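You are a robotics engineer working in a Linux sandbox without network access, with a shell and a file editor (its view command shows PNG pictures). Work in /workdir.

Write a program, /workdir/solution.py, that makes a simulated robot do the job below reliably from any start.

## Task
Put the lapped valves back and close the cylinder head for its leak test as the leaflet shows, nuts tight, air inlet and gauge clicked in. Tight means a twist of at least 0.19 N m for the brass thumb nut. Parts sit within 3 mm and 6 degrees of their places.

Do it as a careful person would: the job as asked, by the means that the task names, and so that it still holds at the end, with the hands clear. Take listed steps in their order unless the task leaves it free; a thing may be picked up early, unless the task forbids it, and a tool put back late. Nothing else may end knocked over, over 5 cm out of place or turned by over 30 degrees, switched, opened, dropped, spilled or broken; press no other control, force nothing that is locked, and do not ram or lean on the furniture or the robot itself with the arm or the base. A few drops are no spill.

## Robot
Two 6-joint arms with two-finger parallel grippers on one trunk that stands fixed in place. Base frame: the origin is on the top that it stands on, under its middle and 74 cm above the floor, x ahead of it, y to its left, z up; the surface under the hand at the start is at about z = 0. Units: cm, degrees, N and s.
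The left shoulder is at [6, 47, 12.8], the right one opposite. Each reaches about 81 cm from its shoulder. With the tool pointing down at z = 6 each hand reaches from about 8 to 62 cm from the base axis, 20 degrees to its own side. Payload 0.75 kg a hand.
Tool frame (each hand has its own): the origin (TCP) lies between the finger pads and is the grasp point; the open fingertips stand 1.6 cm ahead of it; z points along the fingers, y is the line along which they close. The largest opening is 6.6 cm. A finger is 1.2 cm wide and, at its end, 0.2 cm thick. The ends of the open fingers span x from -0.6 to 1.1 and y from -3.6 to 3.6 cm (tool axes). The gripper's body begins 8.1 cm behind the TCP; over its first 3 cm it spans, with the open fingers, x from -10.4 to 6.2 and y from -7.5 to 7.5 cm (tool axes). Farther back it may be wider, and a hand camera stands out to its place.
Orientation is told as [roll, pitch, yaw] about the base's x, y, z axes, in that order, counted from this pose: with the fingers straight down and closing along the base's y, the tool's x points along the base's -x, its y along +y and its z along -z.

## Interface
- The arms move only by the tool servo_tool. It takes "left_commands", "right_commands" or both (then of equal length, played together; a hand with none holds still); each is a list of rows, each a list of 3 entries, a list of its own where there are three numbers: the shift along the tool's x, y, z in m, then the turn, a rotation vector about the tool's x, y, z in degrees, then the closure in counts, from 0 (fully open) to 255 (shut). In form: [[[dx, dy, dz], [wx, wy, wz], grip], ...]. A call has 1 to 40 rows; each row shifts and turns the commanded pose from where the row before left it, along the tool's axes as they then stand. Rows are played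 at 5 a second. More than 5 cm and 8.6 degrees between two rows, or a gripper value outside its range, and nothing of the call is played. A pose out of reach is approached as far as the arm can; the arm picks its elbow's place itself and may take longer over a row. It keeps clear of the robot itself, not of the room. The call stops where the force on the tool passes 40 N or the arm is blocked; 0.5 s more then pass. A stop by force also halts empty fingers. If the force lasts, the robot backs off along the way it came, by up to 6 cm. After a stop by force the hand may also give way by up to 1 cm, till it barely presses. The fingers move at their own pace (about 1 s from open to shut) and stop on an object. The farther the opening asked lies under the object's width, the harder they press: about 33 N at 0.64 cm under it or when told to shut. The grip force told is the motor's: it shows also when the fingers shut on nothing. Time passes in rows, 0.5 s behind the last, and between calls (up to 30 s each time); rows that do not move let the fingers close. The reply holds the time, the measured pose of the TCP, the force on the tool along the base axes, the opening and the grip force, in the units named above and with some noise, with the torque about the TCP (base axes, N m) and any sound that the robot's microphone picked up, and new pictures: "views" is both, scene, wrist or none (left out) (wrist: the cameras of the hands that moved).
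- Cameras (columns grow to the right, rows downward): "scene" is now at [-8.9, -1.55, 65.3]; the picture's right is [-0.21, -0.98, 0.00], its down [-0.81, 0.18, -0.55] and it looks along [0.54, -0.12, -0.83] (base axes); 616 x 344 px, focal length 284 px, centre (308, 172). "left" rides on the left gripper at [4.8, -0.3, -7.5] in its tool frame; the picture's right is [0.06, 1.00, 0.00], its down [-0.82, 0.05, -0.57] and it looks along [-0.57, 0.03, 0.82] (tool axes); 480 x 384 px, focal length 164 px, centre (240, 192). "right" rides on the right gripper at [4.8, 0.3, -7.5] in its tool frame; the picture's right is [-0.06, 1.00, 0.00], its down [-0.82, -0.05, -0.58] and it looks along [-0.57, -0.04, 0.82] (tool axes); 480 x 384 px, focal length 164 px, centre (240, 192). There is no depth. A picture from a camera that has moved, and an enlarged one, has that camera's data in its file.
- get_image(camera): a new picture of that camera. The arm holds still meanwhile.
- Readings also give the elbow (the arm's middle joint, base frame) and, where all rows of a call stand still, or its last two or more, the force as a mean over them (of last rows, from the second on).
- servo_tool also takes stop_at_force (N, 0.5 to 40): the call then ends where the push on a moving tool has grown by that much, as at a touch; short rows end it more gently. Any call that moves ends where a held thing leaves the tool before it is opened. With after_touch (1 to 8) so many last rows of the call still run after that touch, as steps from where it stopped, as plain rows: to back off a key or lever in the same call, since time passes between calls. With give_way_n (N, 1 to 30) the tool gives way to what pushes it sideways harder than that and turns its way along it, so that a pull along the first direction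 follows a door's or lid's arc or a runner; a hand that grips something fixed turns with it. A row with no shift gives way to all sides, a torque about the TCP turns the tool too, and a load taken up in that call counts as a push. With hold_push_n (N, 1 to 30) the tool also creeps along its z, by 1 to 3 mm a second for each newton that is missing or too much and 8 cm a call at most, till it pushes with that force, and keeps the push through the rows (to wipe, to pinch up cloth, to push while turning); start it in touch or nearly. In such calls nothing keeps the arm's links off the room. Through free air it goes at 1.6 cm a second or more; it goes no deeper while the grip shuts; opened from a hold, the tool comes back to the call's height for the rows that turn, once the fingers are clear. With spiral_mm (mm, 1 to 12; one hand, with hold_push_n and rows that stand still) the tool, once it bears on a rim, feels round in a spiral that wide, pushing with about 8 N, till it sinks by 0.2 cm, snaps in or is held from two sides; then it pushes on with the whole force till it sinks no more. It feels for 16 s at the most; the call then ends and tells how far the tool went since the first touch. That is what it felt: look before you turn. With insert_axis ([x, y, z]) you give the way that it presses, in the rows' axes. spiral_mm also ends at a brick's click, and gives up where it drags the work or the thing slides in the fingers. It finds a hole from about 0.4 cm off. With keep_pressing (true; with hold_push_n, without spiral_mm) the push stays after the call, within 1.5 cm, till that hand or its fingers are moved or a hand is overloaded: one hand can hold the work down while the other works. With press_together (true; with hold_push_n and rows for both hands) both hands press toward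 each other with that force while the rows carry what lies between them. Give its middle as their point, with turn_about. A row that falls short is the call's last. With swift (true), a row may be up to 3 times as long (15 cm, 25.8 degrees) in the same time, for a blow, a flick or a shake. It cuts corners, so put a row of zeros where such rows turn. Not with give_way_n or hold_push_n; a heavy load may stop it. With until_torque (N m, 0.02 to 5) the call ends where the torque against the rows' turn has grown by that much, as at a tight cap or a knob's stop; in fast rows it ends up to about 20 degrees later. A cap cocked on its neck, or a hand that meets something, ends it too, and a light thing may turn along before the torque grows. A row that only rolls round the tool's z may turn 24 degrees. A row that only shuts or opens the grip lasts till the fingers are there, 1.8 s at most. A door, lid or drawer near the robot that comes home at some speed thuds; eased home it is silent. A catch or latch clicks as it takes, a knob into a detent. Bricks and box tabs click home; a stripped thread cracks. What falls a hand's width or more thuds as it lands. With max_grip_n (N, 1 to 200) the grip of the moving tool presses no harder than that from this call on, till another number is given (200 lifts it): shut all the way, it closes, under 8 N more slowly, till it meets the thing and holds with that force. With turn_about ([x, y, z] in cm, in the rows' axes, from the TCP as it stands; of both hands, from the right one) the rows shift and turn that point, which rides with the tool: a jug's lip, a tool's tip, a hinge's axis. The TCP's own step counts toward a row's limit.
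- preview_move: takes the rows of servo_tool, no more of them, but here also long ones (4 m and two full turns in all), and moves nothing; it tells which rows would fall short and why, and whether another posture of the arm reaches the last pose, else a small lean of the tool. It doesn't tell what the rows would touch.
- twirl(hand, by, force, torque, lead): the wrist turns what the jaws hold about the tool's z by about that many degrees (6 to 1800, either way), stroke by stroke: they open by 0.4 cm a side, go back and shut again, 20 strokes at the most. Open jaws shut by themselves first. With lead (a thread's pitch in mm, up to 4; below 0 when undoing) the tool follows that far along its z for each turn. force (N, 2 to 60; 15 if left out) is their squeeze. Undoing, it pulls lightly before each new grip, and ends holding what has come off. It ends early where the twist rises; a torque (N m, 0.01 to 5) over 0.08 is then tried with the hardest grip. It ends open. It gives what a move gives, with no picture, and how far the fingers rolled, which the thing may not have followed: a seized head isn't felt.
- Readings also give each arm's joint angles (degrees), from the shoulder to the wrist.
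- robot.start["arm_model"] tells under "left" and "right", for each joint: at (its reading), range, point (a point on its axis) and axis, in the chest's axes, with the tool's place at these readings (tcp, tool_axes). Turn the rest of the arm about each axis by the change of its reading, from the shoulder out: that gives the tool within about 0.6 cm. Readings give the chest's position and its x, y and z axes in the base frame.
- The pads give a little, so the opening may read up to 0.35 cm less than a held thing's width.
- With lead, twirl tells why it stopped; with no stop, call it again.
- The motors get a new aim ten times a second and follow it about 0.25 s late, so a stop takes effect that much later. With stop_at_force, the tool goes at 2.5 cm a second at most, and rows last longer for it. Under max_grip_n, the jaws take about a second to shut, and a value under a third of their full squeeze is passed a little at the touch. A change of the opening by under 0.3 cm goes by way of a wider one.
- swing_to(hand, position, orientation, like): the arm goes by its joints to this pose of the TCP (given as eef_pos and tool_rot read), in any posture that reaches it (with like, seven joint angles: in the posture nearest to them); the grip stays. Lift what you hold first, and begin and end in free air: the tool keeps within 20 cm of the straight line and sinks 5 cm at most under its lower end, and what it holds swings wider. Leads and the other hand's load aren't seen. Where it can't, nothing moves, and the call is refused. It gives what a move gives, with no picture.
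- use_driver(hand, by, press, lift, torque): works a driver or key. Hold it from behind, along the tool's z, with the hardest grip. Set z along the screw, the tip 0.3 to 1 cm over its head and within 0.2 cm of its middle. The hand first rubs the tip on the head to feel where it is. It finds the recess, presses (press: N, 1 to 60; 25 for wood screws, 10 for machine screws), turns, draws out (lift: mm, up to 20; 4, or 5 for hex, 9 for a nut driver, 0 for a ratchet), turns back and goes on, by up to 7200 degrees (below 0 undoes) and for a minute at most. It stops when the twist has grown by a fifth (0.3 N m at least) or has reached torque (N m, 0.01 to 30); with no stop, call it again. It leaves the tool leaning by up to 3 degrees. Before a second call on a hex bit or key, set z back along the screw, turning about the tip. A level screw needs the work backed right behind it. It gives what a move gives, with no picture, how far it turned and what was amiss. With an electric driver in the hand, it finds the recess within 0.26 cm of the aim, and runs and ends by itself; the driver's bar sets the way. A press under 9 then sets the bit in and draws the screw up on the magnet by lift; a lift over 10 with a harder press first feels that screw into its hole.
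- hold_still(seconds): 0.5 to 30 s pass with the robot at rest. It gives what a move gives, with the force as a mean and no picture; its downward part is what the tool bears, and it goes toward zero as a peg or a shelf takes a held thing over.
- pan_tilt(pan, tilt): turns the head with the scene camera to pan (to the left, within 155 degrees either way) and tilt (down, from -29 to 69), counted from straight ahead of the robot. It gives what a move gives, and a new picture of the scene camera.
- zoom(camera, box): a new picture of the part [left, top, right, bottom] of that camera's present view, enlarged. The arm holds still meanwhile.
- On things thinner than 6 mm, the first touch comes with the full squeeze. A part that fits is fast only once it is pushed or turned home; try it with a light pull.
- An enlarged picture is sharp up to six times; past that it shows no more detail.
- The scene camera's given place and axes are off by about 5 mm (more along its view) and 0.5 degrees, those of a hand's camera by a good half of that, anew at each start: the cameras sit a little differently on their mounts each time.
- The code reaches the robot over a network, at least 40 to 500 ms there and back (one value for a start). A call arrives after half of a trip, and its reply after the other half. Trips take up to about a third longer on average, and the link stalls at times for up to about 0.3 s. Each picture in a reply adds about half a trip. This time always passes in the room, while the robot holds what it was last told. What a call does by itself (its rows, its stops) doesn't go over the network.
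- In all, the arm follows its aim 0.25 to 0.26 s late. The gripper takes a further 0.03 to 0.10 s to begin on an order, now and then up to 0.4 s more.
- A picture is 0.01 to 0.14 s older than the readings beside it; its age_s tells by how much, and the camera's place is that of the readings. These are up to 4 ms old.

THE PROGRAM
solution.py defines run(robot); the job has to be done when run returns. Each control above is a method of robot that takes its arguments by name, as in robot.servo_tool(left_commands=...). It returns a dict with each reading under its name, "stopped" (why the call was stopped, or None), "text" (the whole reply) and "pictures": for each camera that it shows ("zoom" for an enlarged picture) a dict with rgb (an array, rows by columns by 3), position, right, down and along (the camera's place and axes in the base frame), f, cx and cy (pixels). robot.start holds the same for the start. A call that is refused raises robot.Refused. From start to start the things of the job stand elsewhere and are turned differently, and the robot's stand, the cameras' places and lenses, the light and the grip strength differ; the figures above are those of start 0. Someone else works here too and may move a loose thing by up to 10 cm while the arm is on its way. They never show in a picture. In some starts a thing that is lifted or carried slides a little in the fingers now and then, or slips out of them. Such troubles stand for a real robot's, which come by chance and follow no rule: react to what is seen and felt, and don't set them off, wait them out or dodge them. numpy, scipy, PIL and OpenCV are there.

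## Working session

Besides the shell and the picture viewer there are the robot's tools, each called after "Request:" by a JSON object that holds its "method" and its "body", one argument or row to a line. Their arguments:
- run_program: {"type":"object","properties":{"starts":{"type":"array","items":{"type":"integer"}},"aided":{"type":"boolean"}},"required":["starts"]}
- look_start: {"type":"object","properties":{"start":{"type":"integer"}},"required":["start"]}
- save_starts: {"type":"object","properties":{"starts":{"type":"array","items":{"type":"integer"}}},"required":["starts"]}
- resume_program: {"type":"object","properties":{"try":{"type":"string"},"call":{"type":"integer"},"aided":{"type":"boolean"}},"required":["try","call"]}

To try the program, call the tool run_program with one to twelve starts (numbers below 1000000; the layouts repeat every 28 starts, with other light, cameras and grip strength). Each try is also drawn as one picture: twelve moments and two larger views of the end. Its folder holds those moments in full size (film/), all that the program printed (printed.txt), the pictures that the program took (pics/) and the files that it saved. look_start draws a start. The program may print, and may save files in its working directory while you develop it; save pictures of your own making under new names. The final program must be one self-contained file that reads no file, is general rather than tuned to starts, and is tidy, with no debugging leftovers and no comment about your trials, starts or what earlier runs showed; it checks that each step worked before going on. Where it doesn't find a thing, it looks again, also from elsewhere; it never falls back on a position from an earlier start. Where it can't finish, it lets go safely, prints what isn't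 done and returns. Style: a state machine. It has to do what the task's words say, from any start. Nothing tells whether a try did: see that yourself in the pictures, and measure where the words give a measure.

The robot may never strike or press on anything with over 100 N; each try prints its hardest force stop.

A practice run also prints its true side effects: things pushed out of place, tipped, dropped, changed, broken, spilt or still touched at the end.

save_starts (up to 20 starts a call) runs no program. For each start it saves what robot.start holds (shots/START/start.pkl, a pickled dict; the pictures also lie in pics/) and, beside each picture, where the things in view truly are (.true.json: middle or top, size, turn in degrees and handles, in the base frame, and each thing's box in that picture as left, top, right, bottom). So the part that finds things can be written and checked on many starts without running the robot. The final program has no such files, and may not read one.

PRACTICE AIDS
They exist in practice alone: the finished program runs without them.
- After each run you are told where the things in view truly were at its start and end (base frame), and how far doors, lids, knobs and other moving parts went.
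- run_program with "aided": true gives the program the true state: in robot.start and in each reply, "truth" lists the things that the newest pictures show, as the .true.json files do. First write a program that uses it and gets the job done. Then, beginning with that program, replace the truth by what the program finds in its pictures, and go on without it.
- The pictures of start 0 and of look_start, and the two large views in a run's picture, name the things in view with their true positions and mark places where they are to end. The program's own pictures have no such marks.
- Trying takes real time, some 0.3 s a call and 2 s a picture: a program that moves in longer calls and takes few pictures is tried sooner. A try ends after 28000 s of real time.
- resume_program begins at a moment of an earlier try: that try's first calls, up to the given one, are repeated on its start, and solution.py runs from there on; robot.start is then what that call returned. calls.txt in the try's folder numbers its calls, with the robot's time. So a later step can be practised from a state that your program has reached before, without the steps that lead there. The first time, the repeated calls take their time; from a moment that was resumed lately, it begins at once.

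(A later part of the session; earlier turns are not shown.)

```bash
cd /workdir && cat src/50_kinds.py src/55_bench.py
```

```text
# --------------------------------------------------------------------------------------------
# Kinds of things and the ways to hold them
# --------------------------------------------------------------------------------------------

MOST_TILT = 57


class Hold:
    """A grip: the tool's pose in the thing's frame, the width between the pads, and a cost."""

    def __init__(self, centre, rotation, lean, depth, pad, width, cost):
        """The pads meet centre at x = pad, depth cm from their ends; the tool leans from the thing's axis."""
        self.tool = pose(centre - rotation @ [pad, 0, FINGER_END - depth], rotation)
        self.centre, self.width, self.cost, self.lean, self.depth = centre, width, cost, lean, depth
        self.style = (centre[2], lean, depth, width)


class Kind:
    """A sort of thing.

    colour: the tints it may show; for a thing of several colours, a dict from those to points of its skin.
    tilts: the ways it can lie on the bench, each with how readily such a sighting is believed.
    grips: (centre, heading of the line between the pads or None for any, width, cost).
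    depths: how far the fingers may reach past a grip's centre, the best first.
    end_grip: for a grip along its axis, the height of its centre, the width, and how far off the axis it is.
    """

    def __init__(self, name, shape, colour=None, tilts=None, count=1, grips=(), depths=(), end_grip=None):
        self.name, self.shape, self.tilts, self.count = name, shape, tilts or {0: 1}, count
        self.grips, self.depths, self.end_grip = grips, depths, end_grip
        self.round = isinstance(shape, Lathe)
        self.corners = np.vstack(shape.hulls())
        self.middle = (self.corners.min(0) + self.corners.max(0)) / 2
        self.radius = float(np.linalg.norm(self.corners - self.middle, axis=1).max())
        cloud = np.random.default_rng(0).uniform(self.corners.min(0), self.corners.max(0), (3000, 3))
        depth = shape.distance(cloud)
        self.inside, self.centre = cloud[depth < -0.08][:24], cloud[depth < 0].mean(0)
        self.skin = np.vstack([self.corners, cloud[np.abs(depth + 0.04) < 0.08][:int(25 * self.radius)]])
        several = isinstance(colour, dict)
        self.patches = [(points, several, tints) for tints, points in (colour if several else {colour: self.inside}).items()]

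    def lying(self, tilt):
        """Its pose on the bench at this tilt, with its middle over the origin."""
        rotation = turn(EY * tilt)
        lowest = (self.corners @ rotation.T)[:, 2].min()
        return pose(-(rotation @ self.middle) * [1, 1, 0] - EZ * lowest, rotation)

    def holds(self, placed, leans, pad, grips):
        """The holds that come from above on a thing that lies like this."""
        up = placed[2, :3]
        anyhow = np.arange(0, 360, 15)
        if abs(up[2]) < 0.97:
            anyhow = heading(np.cross(EZ, up)) + np.add.outer((0, 180), (0, -7, 7, -15, 15, -27, 27)).ravel()
        for centre, across, width, cost in self.grips[:grips]:
            for line, lean in itertools.product(anyhow if across is None else (across, across + 180), leans):
                rotation = turn(EZ * (line - 90)) @ TOOL_DOWN @ turn(EY * lean)
                tilt = angle_between(rotation[:, 2], -up)
                for rank, depth in enumerate(self.depths if tilt < MOST_TILT else ()):
                    extra = 0.4 * rank + (tilt / 50) ** 2 + 3 * (level(line) @ up) ** 2
                    yield Hold(np.array(centre, float), rotation, lean, depth, pad, width, cost + extra)

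    def end_holds(self, placed, pad):
        """The holds end to end on a turned part that is on its side, as when it has rolled against something."""
        up = placed[2, :3]
        if self.end_grip is None or abs(up[2]) > 0.5:
            return
        height, width, off_axis = self.end_grip
        for tilt, way, depth in itertools.product(range(-48, 49, 12), (1, -1), (0.3, 0.0)):
            out = level(heading(up) + tilt)
            rotation = np.array([np.cross(out, way * EZ), way * EZ, -out]).T
            yield Hold(off_axis * out + height * EZ, rotation, 90 * way, depth, pad, width, 3 - depth + (tilt / 50) ** 2)


def axis_grips(*grips):
    return [((0, 0, height), None, width, cost) for height, width, cost in grips]


def hoops(*places):
    return np.vstack([ring([0, 0, height], radius, pitch=0.5)[0] for radius, height in places])


Tint = collections.namedtuple("Tint", "hue spread saturation value", defaults=(0, 180, (-1, 2), (-1, 9)))
STEEL, WOOD = (Tint(saturation=(-1, 0.3), value=(-1, 1.03)),), (Tint(36, 10, (0.33, 0.6)),)
WHITE, BLACK = (Tint(saturation=(-1, 0.3), value=(0.42, 9)),), (Tint(value=(-1, 0.45)),)
RED, BLUE = (Tint(9, 13, (0.5, 2)),), (Tint(217, 18, (0.38, 2)),)
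GLARE = Tint(saturation=(-1, 0.55), value=(1.28, 9))
BRASS, YELLOW = (Tint(38, 13, (0.52, 2)), GLARE), (Tint(43, 11, (0.6, 2)), GLARE)
INLET_FACES = {YELLOW: hoops((0.695, 1.6), (0.695, 2.2), (0.695, 2.8), (0.55, 3.1), (0.57, 1.2))}
GAUGE_FACES = {WHITE: hoops((1.0, 5)), BLACK: hoops((2.085, 4), (1.6, 3.18)), BRASS: hoops((0.64, 1.6), (0.64, 2.2))}

STEM_GRIPS = axis_grips((4.4, 0.49, 0.8), (2.9, 0.49, 1.6), (1.4, 0.49, 2.4))
LARGE, SMALL = (Kind(name, shape, STEEL, {tilt: 1}, 1, axis_grips((6.7, 2 * radius, 0)) + STEM_GRIPS, depths,
                     (6.55, 0.5, radius - 0.3))
                for name, shape, radius, tilt, depths in [("large valve", LARGE_VALVE, 1.245, 81.5, (0.8, 0.55, 0.3)),
                                                          ("small valve", SMALL_VALVE, 1.045, 83, (0.7, 0.5, 0.3))])
DOWELS = Kind("dowel", DOWEL, STEEL, {0: 1, 90: 1.1}, 2, axis_grips((1.55, 1.2, 0), (1.0, 1.2, 1)), (0.45, 0.3, 0.15),
              (1.0, 2.0, 0))
SEALS = Kind("seal", SEAL, RED, {0: 1}, 1, [((0.2, 4.63, 0.15), 90, 3.93, 0), ((3.63, 0.4, 0.15), 0, 1.95, 0.5),
                                            ((-3.38, 0.4, 0.15), 0, 1.5, 0.8), ((0, -3.43, 0.15), 90, 1.55, 1.5)],
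             (0.45, 0.1))
PLATES = Kind("plate", PLATE, BLUE, {0: 1}, 1, [((0.2, 0.6, 2.2), 0, 2.3, 0), ((0.2, 0, 2.2), 90, 5.6, 1.5)], (0.65, 0.3))
NUTS = Kind("thumb nut", NUT, BRASS, {0: 1, 90: 1.2, 180: 0.85}, 4, axis_grips((2.6, 2.4, 0), (0.9, 1.7, 1.5)),
            (0.55, 0.3), (1.6, 3.2, 0))
INLETS = Kind("air inlet", INLET, INLET_FACES, {0: 1, 90: 1.2, 180: 0.8}, 1, axis_grips((2.4, 1.39, 0)), (0.7, 0.45, 0.25),
              (2.15, 4.3, 0))
GAUGES = Kind("gauge", GAUGE, GAUGE_FACES, {0: 1, 62: 1.2, 90: 1.2, 180: 1.15}, 1,
              axis_grips((4.05, 4.2, 0), (2.2, 1.35, 1.5)), (0.8, 0.4), (2.5, 5.0, 0))
VALVES, PLUGS = (LARGE, SMALL), (INLETS, GAUGES)
PARTS = [LARGE, SMALL, DOWELS, SEALS, PLATES, NUTS, INLETS, GAUGES]
BOARDS = [Kind("nut board", NUT_BOARD, WOOD), Kind("valve block", VALVE_BLOCK, WOOD),
          Kind("roller board", ROLLER_BOARD, WOOD), Kind("bulb board", BULB_BOARD, WOOD)]
DECKS, CASTINGS, STUDS_KIND = Kind("deck", HEAD), Kind("cylinder head", CASTING), Kind("stud", STUD)
ARM_BASES, SHOULDER_KIND = Kind("arm base", ARM_BASE), Kind("shoulder", SHOULDER_BODY)
MASTS, MAST_FEET, BASE_PLATES = Kind("mast", MAST), Kind("mast foot", MAST_FOOT), Kind("base plate", BASE_PLATE)


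class Thing:
    """A thing of some kind somewhere. Its merit tells how sure that is; near, if a hand has seen it."""

    def __init__(self, kind, placed, merit=1.0, near=False):
        self.kind, self.merit, self.near, self.fumbles = kind, merit, near, 0
        self.move_to(placed)

    def move_to(self, placed):
        self.pose, self.into, self.middle = placed, inverse(placed), apply(placed, self.kind.middle)

    @property
    def tilt(self):
        return angle_between(self.pose[:3, 2], EZ)

    @property
    def usual_tilt(self):
        return min(self.kind.tilts, key=lambda tilt: abs(tilt - self.tilt))

    @property
    def belief(self):
        return self.kind.tilts[self.usual_tilt]

    def matches(self, other):
        """Whether the two are of a kind and lie alike."""
        axis = 2 if self.kind.round else 0
        return (self.kind is other.kind and np.linalg.norm(self.middle - other.middle) < 1.5
                and angle_between(self.pose[:3, axis], other.pose[:3, axis]) < 25)

    @property
    def corners(self):
        return apply(self.pose, self.kind.corners)

    def distance(self, points):
        return self.kind.shape.distance(apply(self.into, points))

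    def hulls(self):
        return [apply(self.pose, hull) for hull in self.kind.shape.hulls()]
# --------------------------------------------------------------------------------------------
# The bench: what stands where, and ways for the arms between it
# --------------------------------------------------------------------------------------------

WORK_AREA = (-4.0, 61.0, -68.0, 38.0)
LEAFLET_FOOT, LEAFLET_SLOPE, LEAFLET_TOP = 54.6, 0.3, 27.5
UNSEEN_HEIGHT, TALLEST_PART, UNCALIBRATED = 6.5, 5.2, 2.5
ROBOT_FEET = [Thing(ARM_BASES, pose(at * [1, 1, 0])) for at in SHOULDERS.values()] + [Thing(MASTS, pose())]
ROBOT_BODIES = [Thing(SHOULDER_KIND, pose(at * [1, 1, 0])) for at in SHOULDERS.values()] + [Thing(MAST_FEET, pose())]
PARKED = {"right": np.array([-40, -22, 88, 0, 110, 0.0]), "left": np.array([25, -22, 88, 0, 110, 0.0])}


class Bench:
    """All that is known of the bench. Fitted things have their poses in the head's frame.

    doubt tells for each of a grid of spots how likely an unknown part is to lie there;
    losses are the places round which a part has gone missing;
    daring is how much of the usual clearance is given up for a part that lies in a tight spot.
    """

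    def __init__(self):
        self.head, self.daring = None, 0.0
        self.boards, self.loose, self.fitted, self.mistakes, self.losses = [], [], [], [], []
        self.leaflets = np.array(WORK_AREA[2:]), np.full(2, LEAFLET_FOOT)
        x, y = np.meshgrid(np.arange(-4, 58, 2.0), np.arange(-66, 36, 2.0))
        self.spots = np.stack([x, y, np.ones_like(x)], -1)
        self.doubt = np.ones_like(x)

    def fixed(self):
        """The head with all that is on it."""
        return ([Thing(CASTINGS, self.head)] + [Thing(STUDS_KIND, self.head @ pose([x, y, 0])) for x, y in STUDS]
                + [Thing(thing.kind, self.head @ thing.pose) for thing in self.fitted])

    def supports(self):
        """What a part may lie on, besides the bench top."""
        return self.boards + [Thing(BASE_PLATES, self.head)]

    def obstacles(self, without=None, margin=0.0):
        parts = [thing for kind in PARTS for thing in self.candidates(kind) if thing is not without]
        return Obstacles(self.fixed() + self.supports() + parts, self.leaflets, margin - self.daring)

    def assembly(self):
        return Group([HEAD] + [(thing.kind.shape, thing.pose) for thing in self.fitted if thing.kind not in VALVES],
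                     [UNDER_DECK])

    def missing(self, kind):
        return kind.count - sum(thing.kind is kind for thing in self.fitted)

    def candidates(self, kind):
        """The likeliest loose things of a kind, no more than there can be."""
        things = sorted((thing for thing in self.loose if thing.kind is kind), key=lambda thing: -thing.merit)
        return things[:self.missing(kind)]

    def name_valves(self):
        """From afar the valves look alike: the likelier one keeps its name, the other gets the one left."""
        names = [kind for kind in VALVES if self.missing(kind)]
        for thing in sorted((t for t in self.loose if t.kind in VALVES), key=lambda t: -t.merit)[:len(names)]:
            thing.kind = thing.kind if thing.kind in names else names[0]
            names.remove(thing.kind)

    def correct(self, thing, seen):
        """Take over what a close look has found; the scene camera erred alike on the things round about."""
        shift = (seen.middle - thing.middle) * [1, 1, 0]
        if not thing.near and np.linalg.norm(shift) < 1.2:
            for other in self.loose + self.boards:
                if not other.near and np.linalg.norm(other.middle - thing.middle) < 14:
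                    other.move_to(shifted(other.pose, 0.8 * shift))
        thing.kind, thing.merit, thing.near = seen.kind, 0.5 + seen.merit, True
        thing.move_to(seen.pose)
        self.name_valves()

    def place_of(self, seat):
        """A seat's pose in the head's frame; the ports go with the plate as it has come to lie."""
        plates = [thing.pose for thing in self.fitted if thing.kind is PLATES and seat.kind in PLUGS]
        return shifted(plates[0], -EZ * plates[0][2, 3]) @ seat.pose if plates else seat.pose

    def support(self, point):
        """Height of the board under a point, or that of the bench top."""
        column = np.c_[np.tile(point[:2], (70, 1)), np.arange(70) * 0.05]
        return max([0.0] + [column[board.distance(column) < 0.02, 2].max(initial=0) for board in self.supports()])

    def solids(self):
        return [Thing(CASTINGS, self.head)] + ROBOT_BODIES

    def hides(self, points, eye):
        """Which points the head or the robot hides from an eye."""
        return np.any([solid.kind.shape.blocks(apply(solid.into, points), apply(solid.into, eye)) for solid in self.solids()], 0)

    def possible(self, points):
        """Where a part may be: on this job's stretch of the bench or near a loss, and not inside anything."""
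        x, y, z = points.T
        return (((x > 1) & (np.abs(y - self.head[1, 3]) < 39) | self.near_loss(points, 32))
                & (x < np.interp(y, *self.leaflets) + LEAFLET_SLOPE * z)
                & (np.min([solid.distance(points) for solid in self.solids()], 0) > 0))

    def near_loss(self, points, radius=20):
        return np.any([np.linalg.norm((points - at)[..., :2], axis=-1) < radius for at in self.losses], 0)

    def suspect(self, point, radius, weight):
        self.doubt += weight * (np.linalg.norm(self.spots[..., :2] - point[:2], axis=-1) < radius)

    def lose(self, point, radius):
        self.losses.append(point)
        self.suspect(point, radius, 2.0)
        self.suspect(point, 2.5 * radius, 0.3)

    def most_doubtful(self):
        """The middle of the stretch of bench where a look promises most."""
        spots = self.spots.reshape(-1, 3)
        possible = self.possible(spots)
        doubt = cv2.GaussianBlur(self.doubt * possible.reshape(self.doubt.shape), (0, 0), 2.5, borderType=cv2.BORDER_CONSTANT)
        return spots[np.argmax(doubt.ravel() * possible)] * [1, 1, 0]


class Obstacles:
    """What the arms keep clear of, by an extra margin while an arm is not calibrated."""

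    def __init__(self, things, leaflets, margin=0.0):
        self.things, self.leaflets, self.margin = things, leaflets, margin

    def leaflet_distance(self, points):
        x, y, z = points.T
        return corner_distance((np.interp(y, *self.leaflets) + LEAFLET_SLOPE * z - x) * 0.95, z - LEAFLET_TOP)

    def clearance(self, points, pads, floor=0.0):
        """Least distance from padded points to the bench top, the leaflets and the things; 2.5 at most."""
        least = min(2.5, (np.minimum(points[:, 2] - floor, self.leaflet_distance(points)) - pads).min())
        return nearest(points, pads, self.things, least)

    def arm_clearance(self, hand, q, gap, load=None, floor=0.0):
        """Clearance of an arm at these joint angles; load is a thing with its pose in the tool frame."""
        carried = np.zeros((0, 3)) if load is None else apply(load.pose, load.kind.skin)
        gripper, links = np.vstack([finger_points(gap), carried, HAND_POINTS]), hand.links(q)
        pads = np.r_[np.zeros(len(gripper) - len(HAND_POINTS)), np.full(len(HAND_POINTS), 0.4)]
        free = self.clearance(np.vstack([apply(hand.tool_at(q), gripper), links]),
                              np.r_[pads, np.full(len(links), 3.5)] + self.margin, floor)
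        return nearest(apply(forward(hand.side, q), gripper), pads + hand.wariness, ROBOT_FEET, free)


def nearest(points, pads, things, least):
    """Distance from padded points to the nearest of the things, if under least."""
    low, high = points.min(0) - pads.max(), points.max(0) + pads.max()
    for thing in things:
        reach = thing.kind.radius + least
        if np.linalg.norm(np.clip(thing.middle, low, high) - thing.middle) < reach:
            near = np.linalg.norm(points - thing.middle, axis=1) - pads < reach
            least = min(least, (thing.distance(points[near]) - pads[near]).min()) if near.any() else least
    return float(least)


def raised(hand, q, slant):
    """Joint angles on a way up, at first with a slant: straight while that is in reach, then by the shoulder."""
    way = [q]
    for k in range(12):
        tool = hand.tool_at(way[-1])
        onward = hand.joints_for(shifted(tool, 2 * unit(EZ + slant * (k < 4))))
        if joint_margin(onward) < min(4, joint_margin(q)) or np.abs(onward - way[-1]).max() > 12:
            out = np.linalg.norm((tool[:3, 3] - SHOULDERS[hand.side])[:2])
            onward = way[-1] - np.eye(6)[1] * np.degrees(2.0 / max(out, 20))
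        way.append(onward if overhang(onward) > 6 else way[-1])
    return way


def between(a, b, pace=4.0):
    """Joint angles from a to b, the tool going by about pace cm from one to the next."""
    sweep_length = np.abs(b - a) @ [0.8, 0.8, 0.6, 0.35, 0.35, 0.0]
    count = int(max(sweep_length * 0.7 / pace, np.abs(b - a)[3:].sum() / 7.5)) + 1
    return list(np.linspace(a, b, count + 1)[1:])


def route(hand, goal, obstacles, load=None):
    """A way in joint angles that rises, crosses over everything and comes down."""
    gap = hand.gap if load is not None else FULL_GAP

    def free(q, floor):
        return obstacles.arm_clearance(hand, q, gap, load, floor)

    def climb(q):
        back = -hand.tool_at(q)[:3, 2] * [1, 1, 0]
        ways = []
        for slant in [0 * EZ, back, 3 * back] + [0.7 * level(angle) for angle in range(0, 360, 60)]:
            way = raised(hand, q, slant)
            ways.append((min(free(p, -9) + 0.1 * k for k, p in enumerate(way[1:9])) - 0.3 * np.linalg.norm(slant), way))
            if ways[-1][0] > 0.8:
                break
        way = max(ways, key=lambda entry: entry[0])[1]
        return way, next((k for k, p in enumerate(way) if free(p, UNSEEN_HEIGHT) > 1.2), len(way) - 1)

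    (up, first), (down, last) = climb(hand.q), climb(goal)
    for more in (0, 1, 2, 4, 6, 9, 12):
        a, b = min(first + more, len(up) - 1), min(last + more, len(down) - 1)
        if all(free(q, UNSEEN_HEIGHT - 1) > 1.0 for q in between(up[a], down[b], 2.5)):
            return up[1:a + 1] + between(up[a], down[b]) + down[:b][::-1]
    a, b = min(first + 3, len(up) - 1), min(last + 3, len(down) - 1)
    stops = [up[a]] + [np.r_[q[0], -25, 85, 0, 100, q[5]] for q in (hand.q, goal)] + [down[b]]
    return up[1:a + 1] + [q for start, end in zip(stops, stops[1:]) for q in between(start, end)] + down[:b][::-1]
```

```bash
cd /workdir && cat src/60_sight.py src/70_find.py
```

```text
# --------------------------------------------------------------------------------------------
# Looking with the hands' cameras, and calibrating the arms by it
# --------------------------------------------------------------------------------------------


def zoom_box(lens, camera, points, most=6.0):
    """The part of a camera's picture that takes in these points."""
    size = np.array(lens["rgb"].shape[1::-1], float)
    local = apply(inverse(camera), points)
    pixels = np.clip(lens["f"] * local[:, :2] / np.maximum(local[:, 2:], 0.5) + [lens["cx"], lens["cy"]], 0, size)
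    span = size * np.clip((np.ptp(pixels, axis=0) / size).max(), 1 / most, 1)
    corner = np.clip((pixels.min(0) + pixels.max(0) - span) / 2, 0, size - span)
    return np.r_[corner, np.minimum(corner + span, size)].tolist()


def surround(points, margin):
    return np.vstack([points + margin * step for step in np.vstack([np.eye(3), -np.eye(3)])])


def snapshot(hand, points, most=5.0):
    """A picture of these points by the hand's camera, with the fingers left out."""
    box_ = zoom_box(hand.robot.start["pictures"][hand.side], hand.tool @ hand.mount(), points, most)
    picture = hand.robot.zoom(camera=hand.side, box=box_)["pictures"]["zoom"]
    hand.q = hand.picture_joints(picture)
    view = View(picture, hand.tool @ hand.mount())
    for side, corners in itertools.product((1, -1), FINGER_SHADOWS):
        finger = (corners + EY * max(hand.gap, 0) / 2) * [1, side, 1]
        view.hide(apply(hand.tool, finger), 0.03 * view.scale_at(hand.tool[:3, 3]) + 2)
    return view


def locate(shape, guesses, views, stiffness, radius, count=3):
    """The best fit of a shape within radius cm of one of the guesses, and the share of its edges found."""
    view, starts = views[-1], []
    for guess in guesses:
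        pixels = radius * view.scale_at(guess[:3, 3])
        slack = int(np.clip(pixels / 14, 1, 4))
        starts += [(score, start, guess) for score, start in sweep(shape, guess, view, pixels + 2, slack, count)]
    best = guesses[0], 0.0
    for _, start, guess in sorted(starts, key=lambda entry: -entry[0])[:count + 1]:
        reaches = (2 * slack + 2, 1.5 * slack + 2, 3, 3, 2.5, 2)
        best = max(best, fit(shape, start, views, stiffness, reaches, guess), key=lambda result: result[1])
    return best


def certainty(shape, placed, view, floor):
    """Weights for the six directions of a nudge, by how well the view pins the shape down."""
    offsets, weights, slopes = edge_terms(shape, placed, view, 2)
    weights = weights / (1 + (offsets / 0.8) ** 2) ** 2
    doubt = 1.5 ** 2 * np.linalg.inv(slopes.T @ (weights[:, None] * slopes) + 0.01 * np.eye(6))
    return np.linalg.cholesky(np.linalg.inv(doubt + np.diag(np.repeat(floor, 3)) ** 2)).T


def camera_postures(hand, target, distance, aim, leans, roll_step):
    """Joint angles in reach, with the line of sight, from which the camera has a target in direction aim (tool axes)."""
    outward = heading(target - SHOULDERS[hand.side])
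    for lean, roll in itertools.product(leans, range(0, 360, roll_step)):
        for way in range(0, 360 if lean else 1, 45):
            rotation = turn(level(outward + way) * lean) @ turn(EZ * (outward + roll)) @ TOOL_DOWN
            sight = rotation @ unit(aim)
            q = hand.joints_for(pose(target - distance * sight - rotation @ hand.mount()[:3, 3], rotation))
            if sight[2] < -0.66 and joint_margin(q) > 8 and abs(q[3]) < 70 and abs(q[5]) < 140:
                yield q, sight


def deck_colours(view, head, shape):
    """Colours of the bare deck, which is grey and so gives a camera's colour cast."""
    points = np.array(BARE_DECK, float)
    pixels = view.project(apply(head, points))
    return list(view.lookup(view.rgb, pixels)[view.shows(pixels) & ~shape.blocks(points, apply(inverse(head), view.eye))])


class Calibration:
    """Finds a hand's errors from its camera's views of its own fingers and of the head."""

    SPREAD = np.r_[[1.5, 1.0, 1.0, 2, 2, 2.5], [0.4] * 4, [0.3] * 6, [1.0, 0.5, 0.5]]
    MIDDLE = np.array([0.0, 1.8, 0.5])

    def __init__(self, hand, bench):
        self.hand, self.bench = hand, bench
        self.of_fingers, self.of_head, self.greys = [], [], []

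    def viewpoints(self, count):
        """Joint angles, as unlike as may be, from which the camera sees the deck."""
        hand, obstacles, found = self.hand, self.bench.obstacles(margin=UNCALIBRATED), []
        for distance in (17, 22, 28, 35, 42):
            if len(found) < 60:
                found += [q for q, _ in camera_postures(hand, apply(self.bench.head, self.MIDDLE), distance,
                                                        [-0.3, 0, 1], (0, 20, 40, 60), 30)]
        weights, picked = np.array([2, 2, 2, 1.2, 1.5, 0.4]), []
        while found and len(picked) < count:
            apart = [min(np.linalg.norm((q - p) * weights) for p in picked) if picked else -np.abs(q[3:6:2]).sum()
                     for q in found]
            q = found.pop(int(np.argmax(apart)))
            if obstacles.arm_clearance(hand, q, FULL_GAP) > 1.3:
                picked.append(q)
        return picked[:1] + sorted(picked[1:], key=lambda q: q[5])

    def see_fingers(self):
        hand, marks = self.hand, finger_marks(self.hand.gap)
        view = snapshot(hand, surround(apply(hand.tool, marks.piece[0]), 0.9))
        view.hidden[3:-3, 3:-3] = 0
        tool, share = locate(marks, [hand.tool], [view], leeway(0.3, 0.4), 0.9)
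        if share > 0.45:
            self.of_fingers.append((inverse(view.camera) @ tool, certainty(marks, tool, view, (0.03, 0.5))))
            self.solve()

    def see_head(self):
        hand, head, shape = self.hand, self.bench.head, self.bench.assembly()
        doubt = (4.5, 2.0, 1.2, 0.8)[min(len(self.of_head), 3)]
        view = snapshot(hand, surround(apply(head, DECK.piece[0]), min(doubt, 3.5)))
        guesses = [nudged(head, [0, 0, 0, 0, 0, yaw]) for yaw in ((0, -4, 4) if doubt > 1.5 else (0,))]
        seen, share = locate(shape, guesses, [view], leeway(doubt, 4), doubt)
        seen, share = fit(shape, seen, [view], leeway(1, 4), (6, 4, 3, 2, 2))
        if share > 0.4:
            self.of_head.append((hand.q, inverse(view.camera) @ seen, certainty(shape, seen, view, (0.025, 0.06))))
            self.greys += deck_colours(view, seen, shape)
            self.solve()

    def misfit(self, errors):
        hand = self.hand
        mount = hand.mount(errors)
        terms = [weights @ difference(mount @ seen, pose()) for seen, weights in self.of_fingers]
        terms += [weights @ difference(hand.tool_at(q, errors) @ mount @ seen, self.bench.head)
                  for q, seen, weights in self.of_head]
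        return np.concatenate([np.arcsinh(term / 4) * 4 for term in terms] + [errors / self.SPREAD])

    def solve(self):
        self.hand.errors = least_squares(self.misfit, self.hand.errors, max_nfev=12).x

    def run(self):
        """Returns whether enough was seen."""
        self.hand.grip = 0
        for k, q in enumerate(self.viewpoints(8)):
            self.hand.follow(route(self.hand, q, self.bench.obstacles(margin=UNCALIBRATED)))
            if k % 2 == 0 and len(self.of_fingers) < 3:
                self.see_fingers()
            self.see_head()
        if len(self.of_head) < 4 or not self.of_fingers or not self.greys:
            return False
        self.hand.white = np.median(self.greys, 0)
        return True
# --------------------------------------------------------------------------------------------
# Finding things
# --------------------------------------------------------------------------------------------

SEAL_REST, CLEAR_CONTRAST = 1.2, 11.0
PROPPED_TILTS = {GAUGES: [28, 120, 152], INLETS: [55, 125], NUTS: [60, 120]}


def resting(thing, slide, lift, tip, swing=8):
    """Stiffness for a thing that may slide and swing on the bench."""
    return leeway((slide, slide, lift), (tip, tip, swing), pose(thing.kind.middle, thing.pose[:3, :3].T))


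def turned(thing, rotation):
    """The thing's pose, turned about its middle."""
    return pose(thing.middle, rotation) @ shifted(thing.pose, -thing.middle)


def balanced(view, white):
    """Hue, saturation and value, with the camera's colour cast taken out; what is burnt out counts as very bright."""
    if None not in view.tints:
        rgb = cv2.GaussianBlur(view.rgb / white.astype(np.float32), (0, 0), 1.0)
        hue, saturation, value = cv2.split(cv2.cvtColor(rgb, cv2.COLOR_RGB2HSV))
        view.tints[None] = hue, saturation, np.maximum(value, np.float32(1.45) * (view.rgb[..., 1] > 238))
    return view.tints[None]


def tint_map(view, white, tints):
    """How well each pixel has one of these tints, in hundredths."""
    for tint in set(tints) - set(view.tints):
        hue, saturation, value = balanced(view, white)
        slack = functools.reduce(np.minimum, [
            (tint.spread - np.abs(wrap(hue - tint.hue))) / 6 + (tint.spread >= 180),
            (saturation - tint.saturation[0]) / 0.12, (tint.saturation[1] - saturation) / 0.12,
            (value - tint.value[0]) / 0.2, (tint.value[1] - value) / 0.2])
        view.tints[tint] = (100 * np.clip(slack + 0.5, 0, 1)).astype(np.uint8) * (view.hidden == 0)
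    return functools.reduce(np.maximum, [view.tints[tint] for tint in tints])


def contrast(view, thing):
    """How far a thing's colours differ from those beside it, on the side where they differ least.

    It is small for a mere piece of the bench's own lines and strips, since those go on.
    """
    points, axes = apply(thing.pose, thing.kind.inside), thing.pose[:2, [0, 2]].T
    here, footprint = view.project(points), view.on_plane(view.project(thing.corners), thing.middle[2])
    differences = []
    for way in map(level, heading(max(axes, key=np.linalg.norm)) + np.arange(0, 360, 45)):
        there = view.project(points + way * (np.ptp(footprint @ way) + 0.3))
        both = view.shows(here) & view.shows(there)
        if both.sum() > 8:
            differences.append(np.linalg.norm(view.lookup(view.lab, here[both]) - view.lookup(view.lab, there[both]), axis=1).mean())
    return min(differences, default=CLEAR_CONTRAST)


def likeness(view, white, thing):
    """From 0 to 1: how much of a thing the view takes in, and shows in the right colours and standing out."""
    eye, colours = apply(thing.into, view.eye), []
    for points, on_skin, tints in thing.kind.patches:
        pixels = view.project(apply(thing.pose, points))
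        shown = view.shows(pixels) & ~(on_skin & thing.kind.shape.blocks(points, eye))
        if shown.sum() > 2:
            colours.append(view.lookup(tint_map(view, white, tints), pixels[shown]).mean() / 100)
    pixels = view.project(apply(thing.pose, thing.kind.inside))
    factors = [0.3 + min(colours, default=0), view.shows(pixels).mean() / 0.75, contrast(view, thing) / CLEAR_CONTRAST]
    if thing.kind is DOWELS and 45 < thing.tilt < 135:
        glint = np.ptp(np.percentile(view.lookup(balanced(view, white)[2], pixels), [10, 90]))
        factors.append(0.25 + glint / 0.6)
    return float(np.prod(np.minimum(factors, 1)))


def find_head(views):
    """The head's pose as these views from one place show it, or None."""
    view = mosaic(views, (10, 50, -55, 20), DECK_HEIGHT, 11)
    anywhere = (view.hidden[::2, ::2] == 0).astype(np.float32)
    found = matches(view, view.response(3, 2), anywhere, DECKS, pose([0, 0, DECK_HEIGHT]), range(-45, 46, 5))
    fits = [fit(HEAD, placed, [view], leeway((1, 1, 0.01), (0.01, 0.01, 8)), (6, 4, 3, 3, 2, 2))
            for _, placed in sorted(found, key=lambda match: -match[0])[:6]]
    head, share = max(fits, key=lambda result: result[1], default=(None, 0))
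    return head if share > 0.42 else None


def leaflet_feet(view, white):
    """For places along the bench, how far ahead the leaflets stand there."""
    _, saturation, value = balanced(view, white)
    x = view.on_plane(np.c_[np.zeros(view.size[1]), np.arange(view.size[1])], 0)[:, 0]
    y = view.on_plane(np.c_[np.arange(view.size[0]), np.zeros(view.size[0])], 0)[:, 1]
    paper = ((value > 1.15) & (saturation < 0.22) & (x[:, None] > 42)).astype(np.uint8)
    _, labels, boxes, _ = cv2.connectedComponentsWithStats(cv2.morphologyEx(paper, cv2.MORPH_OPEN, np.ones((3, 3))))
    sheets = (boxes[:, cv2.CC_STAT_WIDTH] > 14 * DENSITY)[labels] & (labels > 0)
    feet = np.where(sheets, x[:, None], LEAFLET_FOOT).min(0)
    feet = ndimage.minimum_filter1d(ndimage.median_filter(feet, 10 * DENSITY), 4 * DENSITY)
    return y[::-DENSITY], np.minimum(feet[::-DENSITY], LEAFLET_FOOT)


def set_on_boards(thing, eye, boards):
    """Move a thing that was taken to lie on the bench top along the line of sight, onto any board under it."""
    foot = thing.middle * [1, 1, 0]
    ray = foot + (eye - foot) * np.arange(0, 3.5, 0.1)[:, None] / eye[2]
    hit = np.any([board.distance(ray) < 0.05 for board in boards] + [ray[:, 2] == 0], 0)
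    thing.move_to(shifted(thing.pose, ray[hit][-1] - foot))


def in_sight(thing, view, bench):
    inside = apply(thing.pose, thing.kind.inside)
    return bench.possible(inside).mean() > 0.8 and bench.hides(inside, view.eye).mean() < 0.35


def sightings(view, white, kind, bench):
    """Things of a kind that a mosaic may show, each with its merit."""
    big = kind.radius > 5
    edges = view.response(4 if big else 2, 2)
    tinted = tint_map(view, white, [tint for _, _, tints in kind.patches for tint in tints])
    tinted = cv2.dilate(tinted, np.ones((3, 3)))[::2, ::2] / np.float32(100)
    step = np.degrees((0.85 if big else 0.55) / kind.radius)
    fallen = kind in PARTS and bench.near_loss(view.on_plane(view.size / 2, 0), 28)
    for tilt in list(kind.tilts) + PROPPED_TILTS.get(kind, []) * int(fallen):
        straight = tilt in (0, 180)
        headings = [0] if kind.round and straight else np.arange(*((0, 360) if kind.grips else (-45, 45)), step)
        posture = shifted(kind.lying(tilt), EZ * SEAL_REST * (kind is SEALS))
        found = sorted(matches(view, edges, tinted, kind, posture, headings), key=lambda match: -match[0])
        things = (Thing(kind, placed, score) for score, placed in found)
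        for thing in itertools.islice((t for t in things if kind in BOARDS or in_sight(t, view, bench)), 2 * kind.count + 4):
            set_on_boards(thing, view.eye, bench.supports() if kind in PARTS and kind is not SEALS else [])
            height = thing.middle[2]
            stiffness = resting(thing, 1.0 if big else 0.6, 1.5 if big else 0.03, 6 if fallen and big or not straight else 0.3)
            placed, share = fit(kind.shape, thing.pose, [view], stiffness, (7, 5, 4, 3, 2, 2) if big else (5, 3, 3, 2, 2))
            if not big and 0.2 < share < 0.6:
                placed, share = max((placed, share), locate(kind.shape, [placed], [view], stiffness, 1.0, 2), key=lambda f: f[1])
            thing.move_to(placed)
            thing.merit = (share + thing.merit) / 2 if kind in BOARDS else share
            in_view = view.shows(view.project(surround(thing.corners, 0.3))).mean() if kind in PARTS else 1
            thing.merit *= likeness(view, white, thing) * thing.belief * min(in_view + 0.15, 1)
            thing.move_to(shifted(placed, view.on_plane(view.project(thing.middle), height) - thing.middle))
            yield thing


def detect(view, white, kinds, bench, least):
    """The things of these kinds that a mosaic shows; no two of them share their pixels."""
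    clutter, taken = np.zeros_like(view.hidden), np.zeros_like(view.hidden)
    for hull in (hull for board in bench.supports() for hull in board.hulls()):
        if np.ptp(hull[:, 2]) > 1 and np.ptp(hull[:, :2], axis=0).max() < 3:
            view.cover(clutter, hull, 3)
    seen, things = [thing for kind in kinds for thing in sightings(view, white, kind, bench)], []
    for thing in seen:
        thing.merit *= 1 - 0.6 * view.lookup(clutter, view.project(apply(thing.pose, thing.kind.inside))).mean()
        thing.merit *= 0.7 ** sum(map(thing.matches, bench.mistakes))
        if thing.kind is DOWELS and thing.usual_tilt and bench.near_loss(thing.middle):
            thing.merit *= 1.35
    for thing in sorted(seen, key=lambda t: -t.merit / max(t.belief, 1) * t.kind.radius ** (0.3 * (t.kind in PARTS))):
        room = sum(other.kind is thing.kind for other in things) < thing.kind.count + (thing.kind in PARTS)
        if room and thing.merit > least and view.lookup(taken, view.project(apply(thing.pose, thing.kind.inside))).mean() < 0.4:
            things.append(thing)
            for hull in thing.hulls():
                view.cover(taken, hull, 2)
    return things


def hide_known(view, bench):
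    """Leave out of a mosaic what is so high on the head or the robot that no part can be in front of it."""
    for hull in (hull for thing in bench.fixed() + ROBOT_BODIES for hull in thing.hulls()):
        if hull[:, 2].max() > TALLEST_PART:
            view.hide(np.clip(hull, [-np.inf, -np.inf, TALLEST_PART], [np.inf, np.inf, view.eye[2] - 3]), 1)


def shown(view, bench, points):
    return view.shows(view.project(points)) & ~bench.hides(points, view.eye)


def take_in(bench, view, white, near):
    """Enter the parts that a mosaic shows, and lower the doubt about what it has shown."""
    found = detect(view, white, [kind for kind in PARTS if bench.missing(kind)], bench, 0.3)
    for old in list(bench.loose):
        rivals = [new for new in found if np.linalg.norm((new.middle - old.middle)[:2]) < 2.0]
        in_full = shown(view, bench, old.corners).all()
        if any(new.merit > (0.6 if in_full else 0.9) * old.merit for new in rivals):
            bench.loose.remove(old)
        else:
            found = [new for new in found if new not in rivals]
            old.merit *= 0.6 if in_full else 1
    covered = shown(view, bench, bench.spots.reshape(-1, 3)).reshape(bench.doubt.shape)
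    bench.doubt *= np.where(ndimage.binary_erosion(covered, np.ones((3, 3)), border_value=1), 0.12, np.where(covered, 0.55, 1))
    for thing in found:
        thing.near = near
        bench.suspect(thing.middle, 5, 0.6 * (thing.merit < 0.45 and not near))
    bench.loose += found
    bench.name_valves()


def survey_scene(robot, bench, pan, tilt):
    """Look over the whole bench with the scene camera. Returns whether the head was found."""
    lens = robot.pan_tilt(pan=pan, tilt=tilt)["pictures"]["scene"]
    camera = camera_pose(lens)
    views = [View(robot.zoom(camera="scene", box=[float(edge) for edge in part])["pictures"]["zoom"], camera)
             for part in tiles(lens, camera, WORK_AREA, 0, DENSITY + 1)]
    bench.head = find_head(views)
    if bench.head is None:
        return False
    view = mosaic(views, WORK_AREA, 0)
    white = np.median(deck_colours(view, bench.head, HEAD), 0)
    hide_known(view, bench)
    bench.leaflets = leaflet_feet(view, white)
    bench.boards = detect(view, white, BOARDS, bench, 0.4)
    take_in(bench, view, white, False)
    return True


def look_over(hand, bench, spot, dice):
    """Look at the bench round a spot from steeply above, with a hand's camera."""
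    obstacles, spots = bench.obstacles(), bench.spots.reshape(-1, 3)
    close = np.linalg.norm(spots - spot, axis=1) < 11
    weights, options = bench.doubt.ravel()[close] * bench.possible(spots[close]) + 1e-6, []
    bench.doubt[close.reshape(bench.doubt.shape)] *= 0.6
    for distance in (27, 33):
        for q, sight in camera_postures(hand, spot, distance, [-0.12, 0, 1], (0, 12, 25, 40), 45):
            unseen = np.average(bench.hides(spots[close], spot - distance * sight), weights=weights)
            options.append((angle_between(sight, -EZ) / 30 + 3 * unseen + distance / 15 + abs(q[3]) / 100
                            + abs(q[5] - hand.q[5]) / 400 + dice.uniform(0, 0.4), q))
    q = next((q for _, q in sorted(options, key=lambda option: option[0])
              if obstacles.arm_clearance(hand, q, FULL_GAP) > 2.4), None)
    if q is not None:
        hand.grip = 0
        hand.follow(route(hand, q, obstacles))
        see_bench(hand, bench, spot)


def see_bench(hand, bench, spot):
    view = mosaic([snapshot(hand, ring(spot, 12, pitch=3)[0])], (spot[0] - 19, spot[0] + 19, spot[1] - 19, spot[1] + 19), 0)
    hide_known(view, bench)
    take_in(bench, view, hand.white, True)
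```

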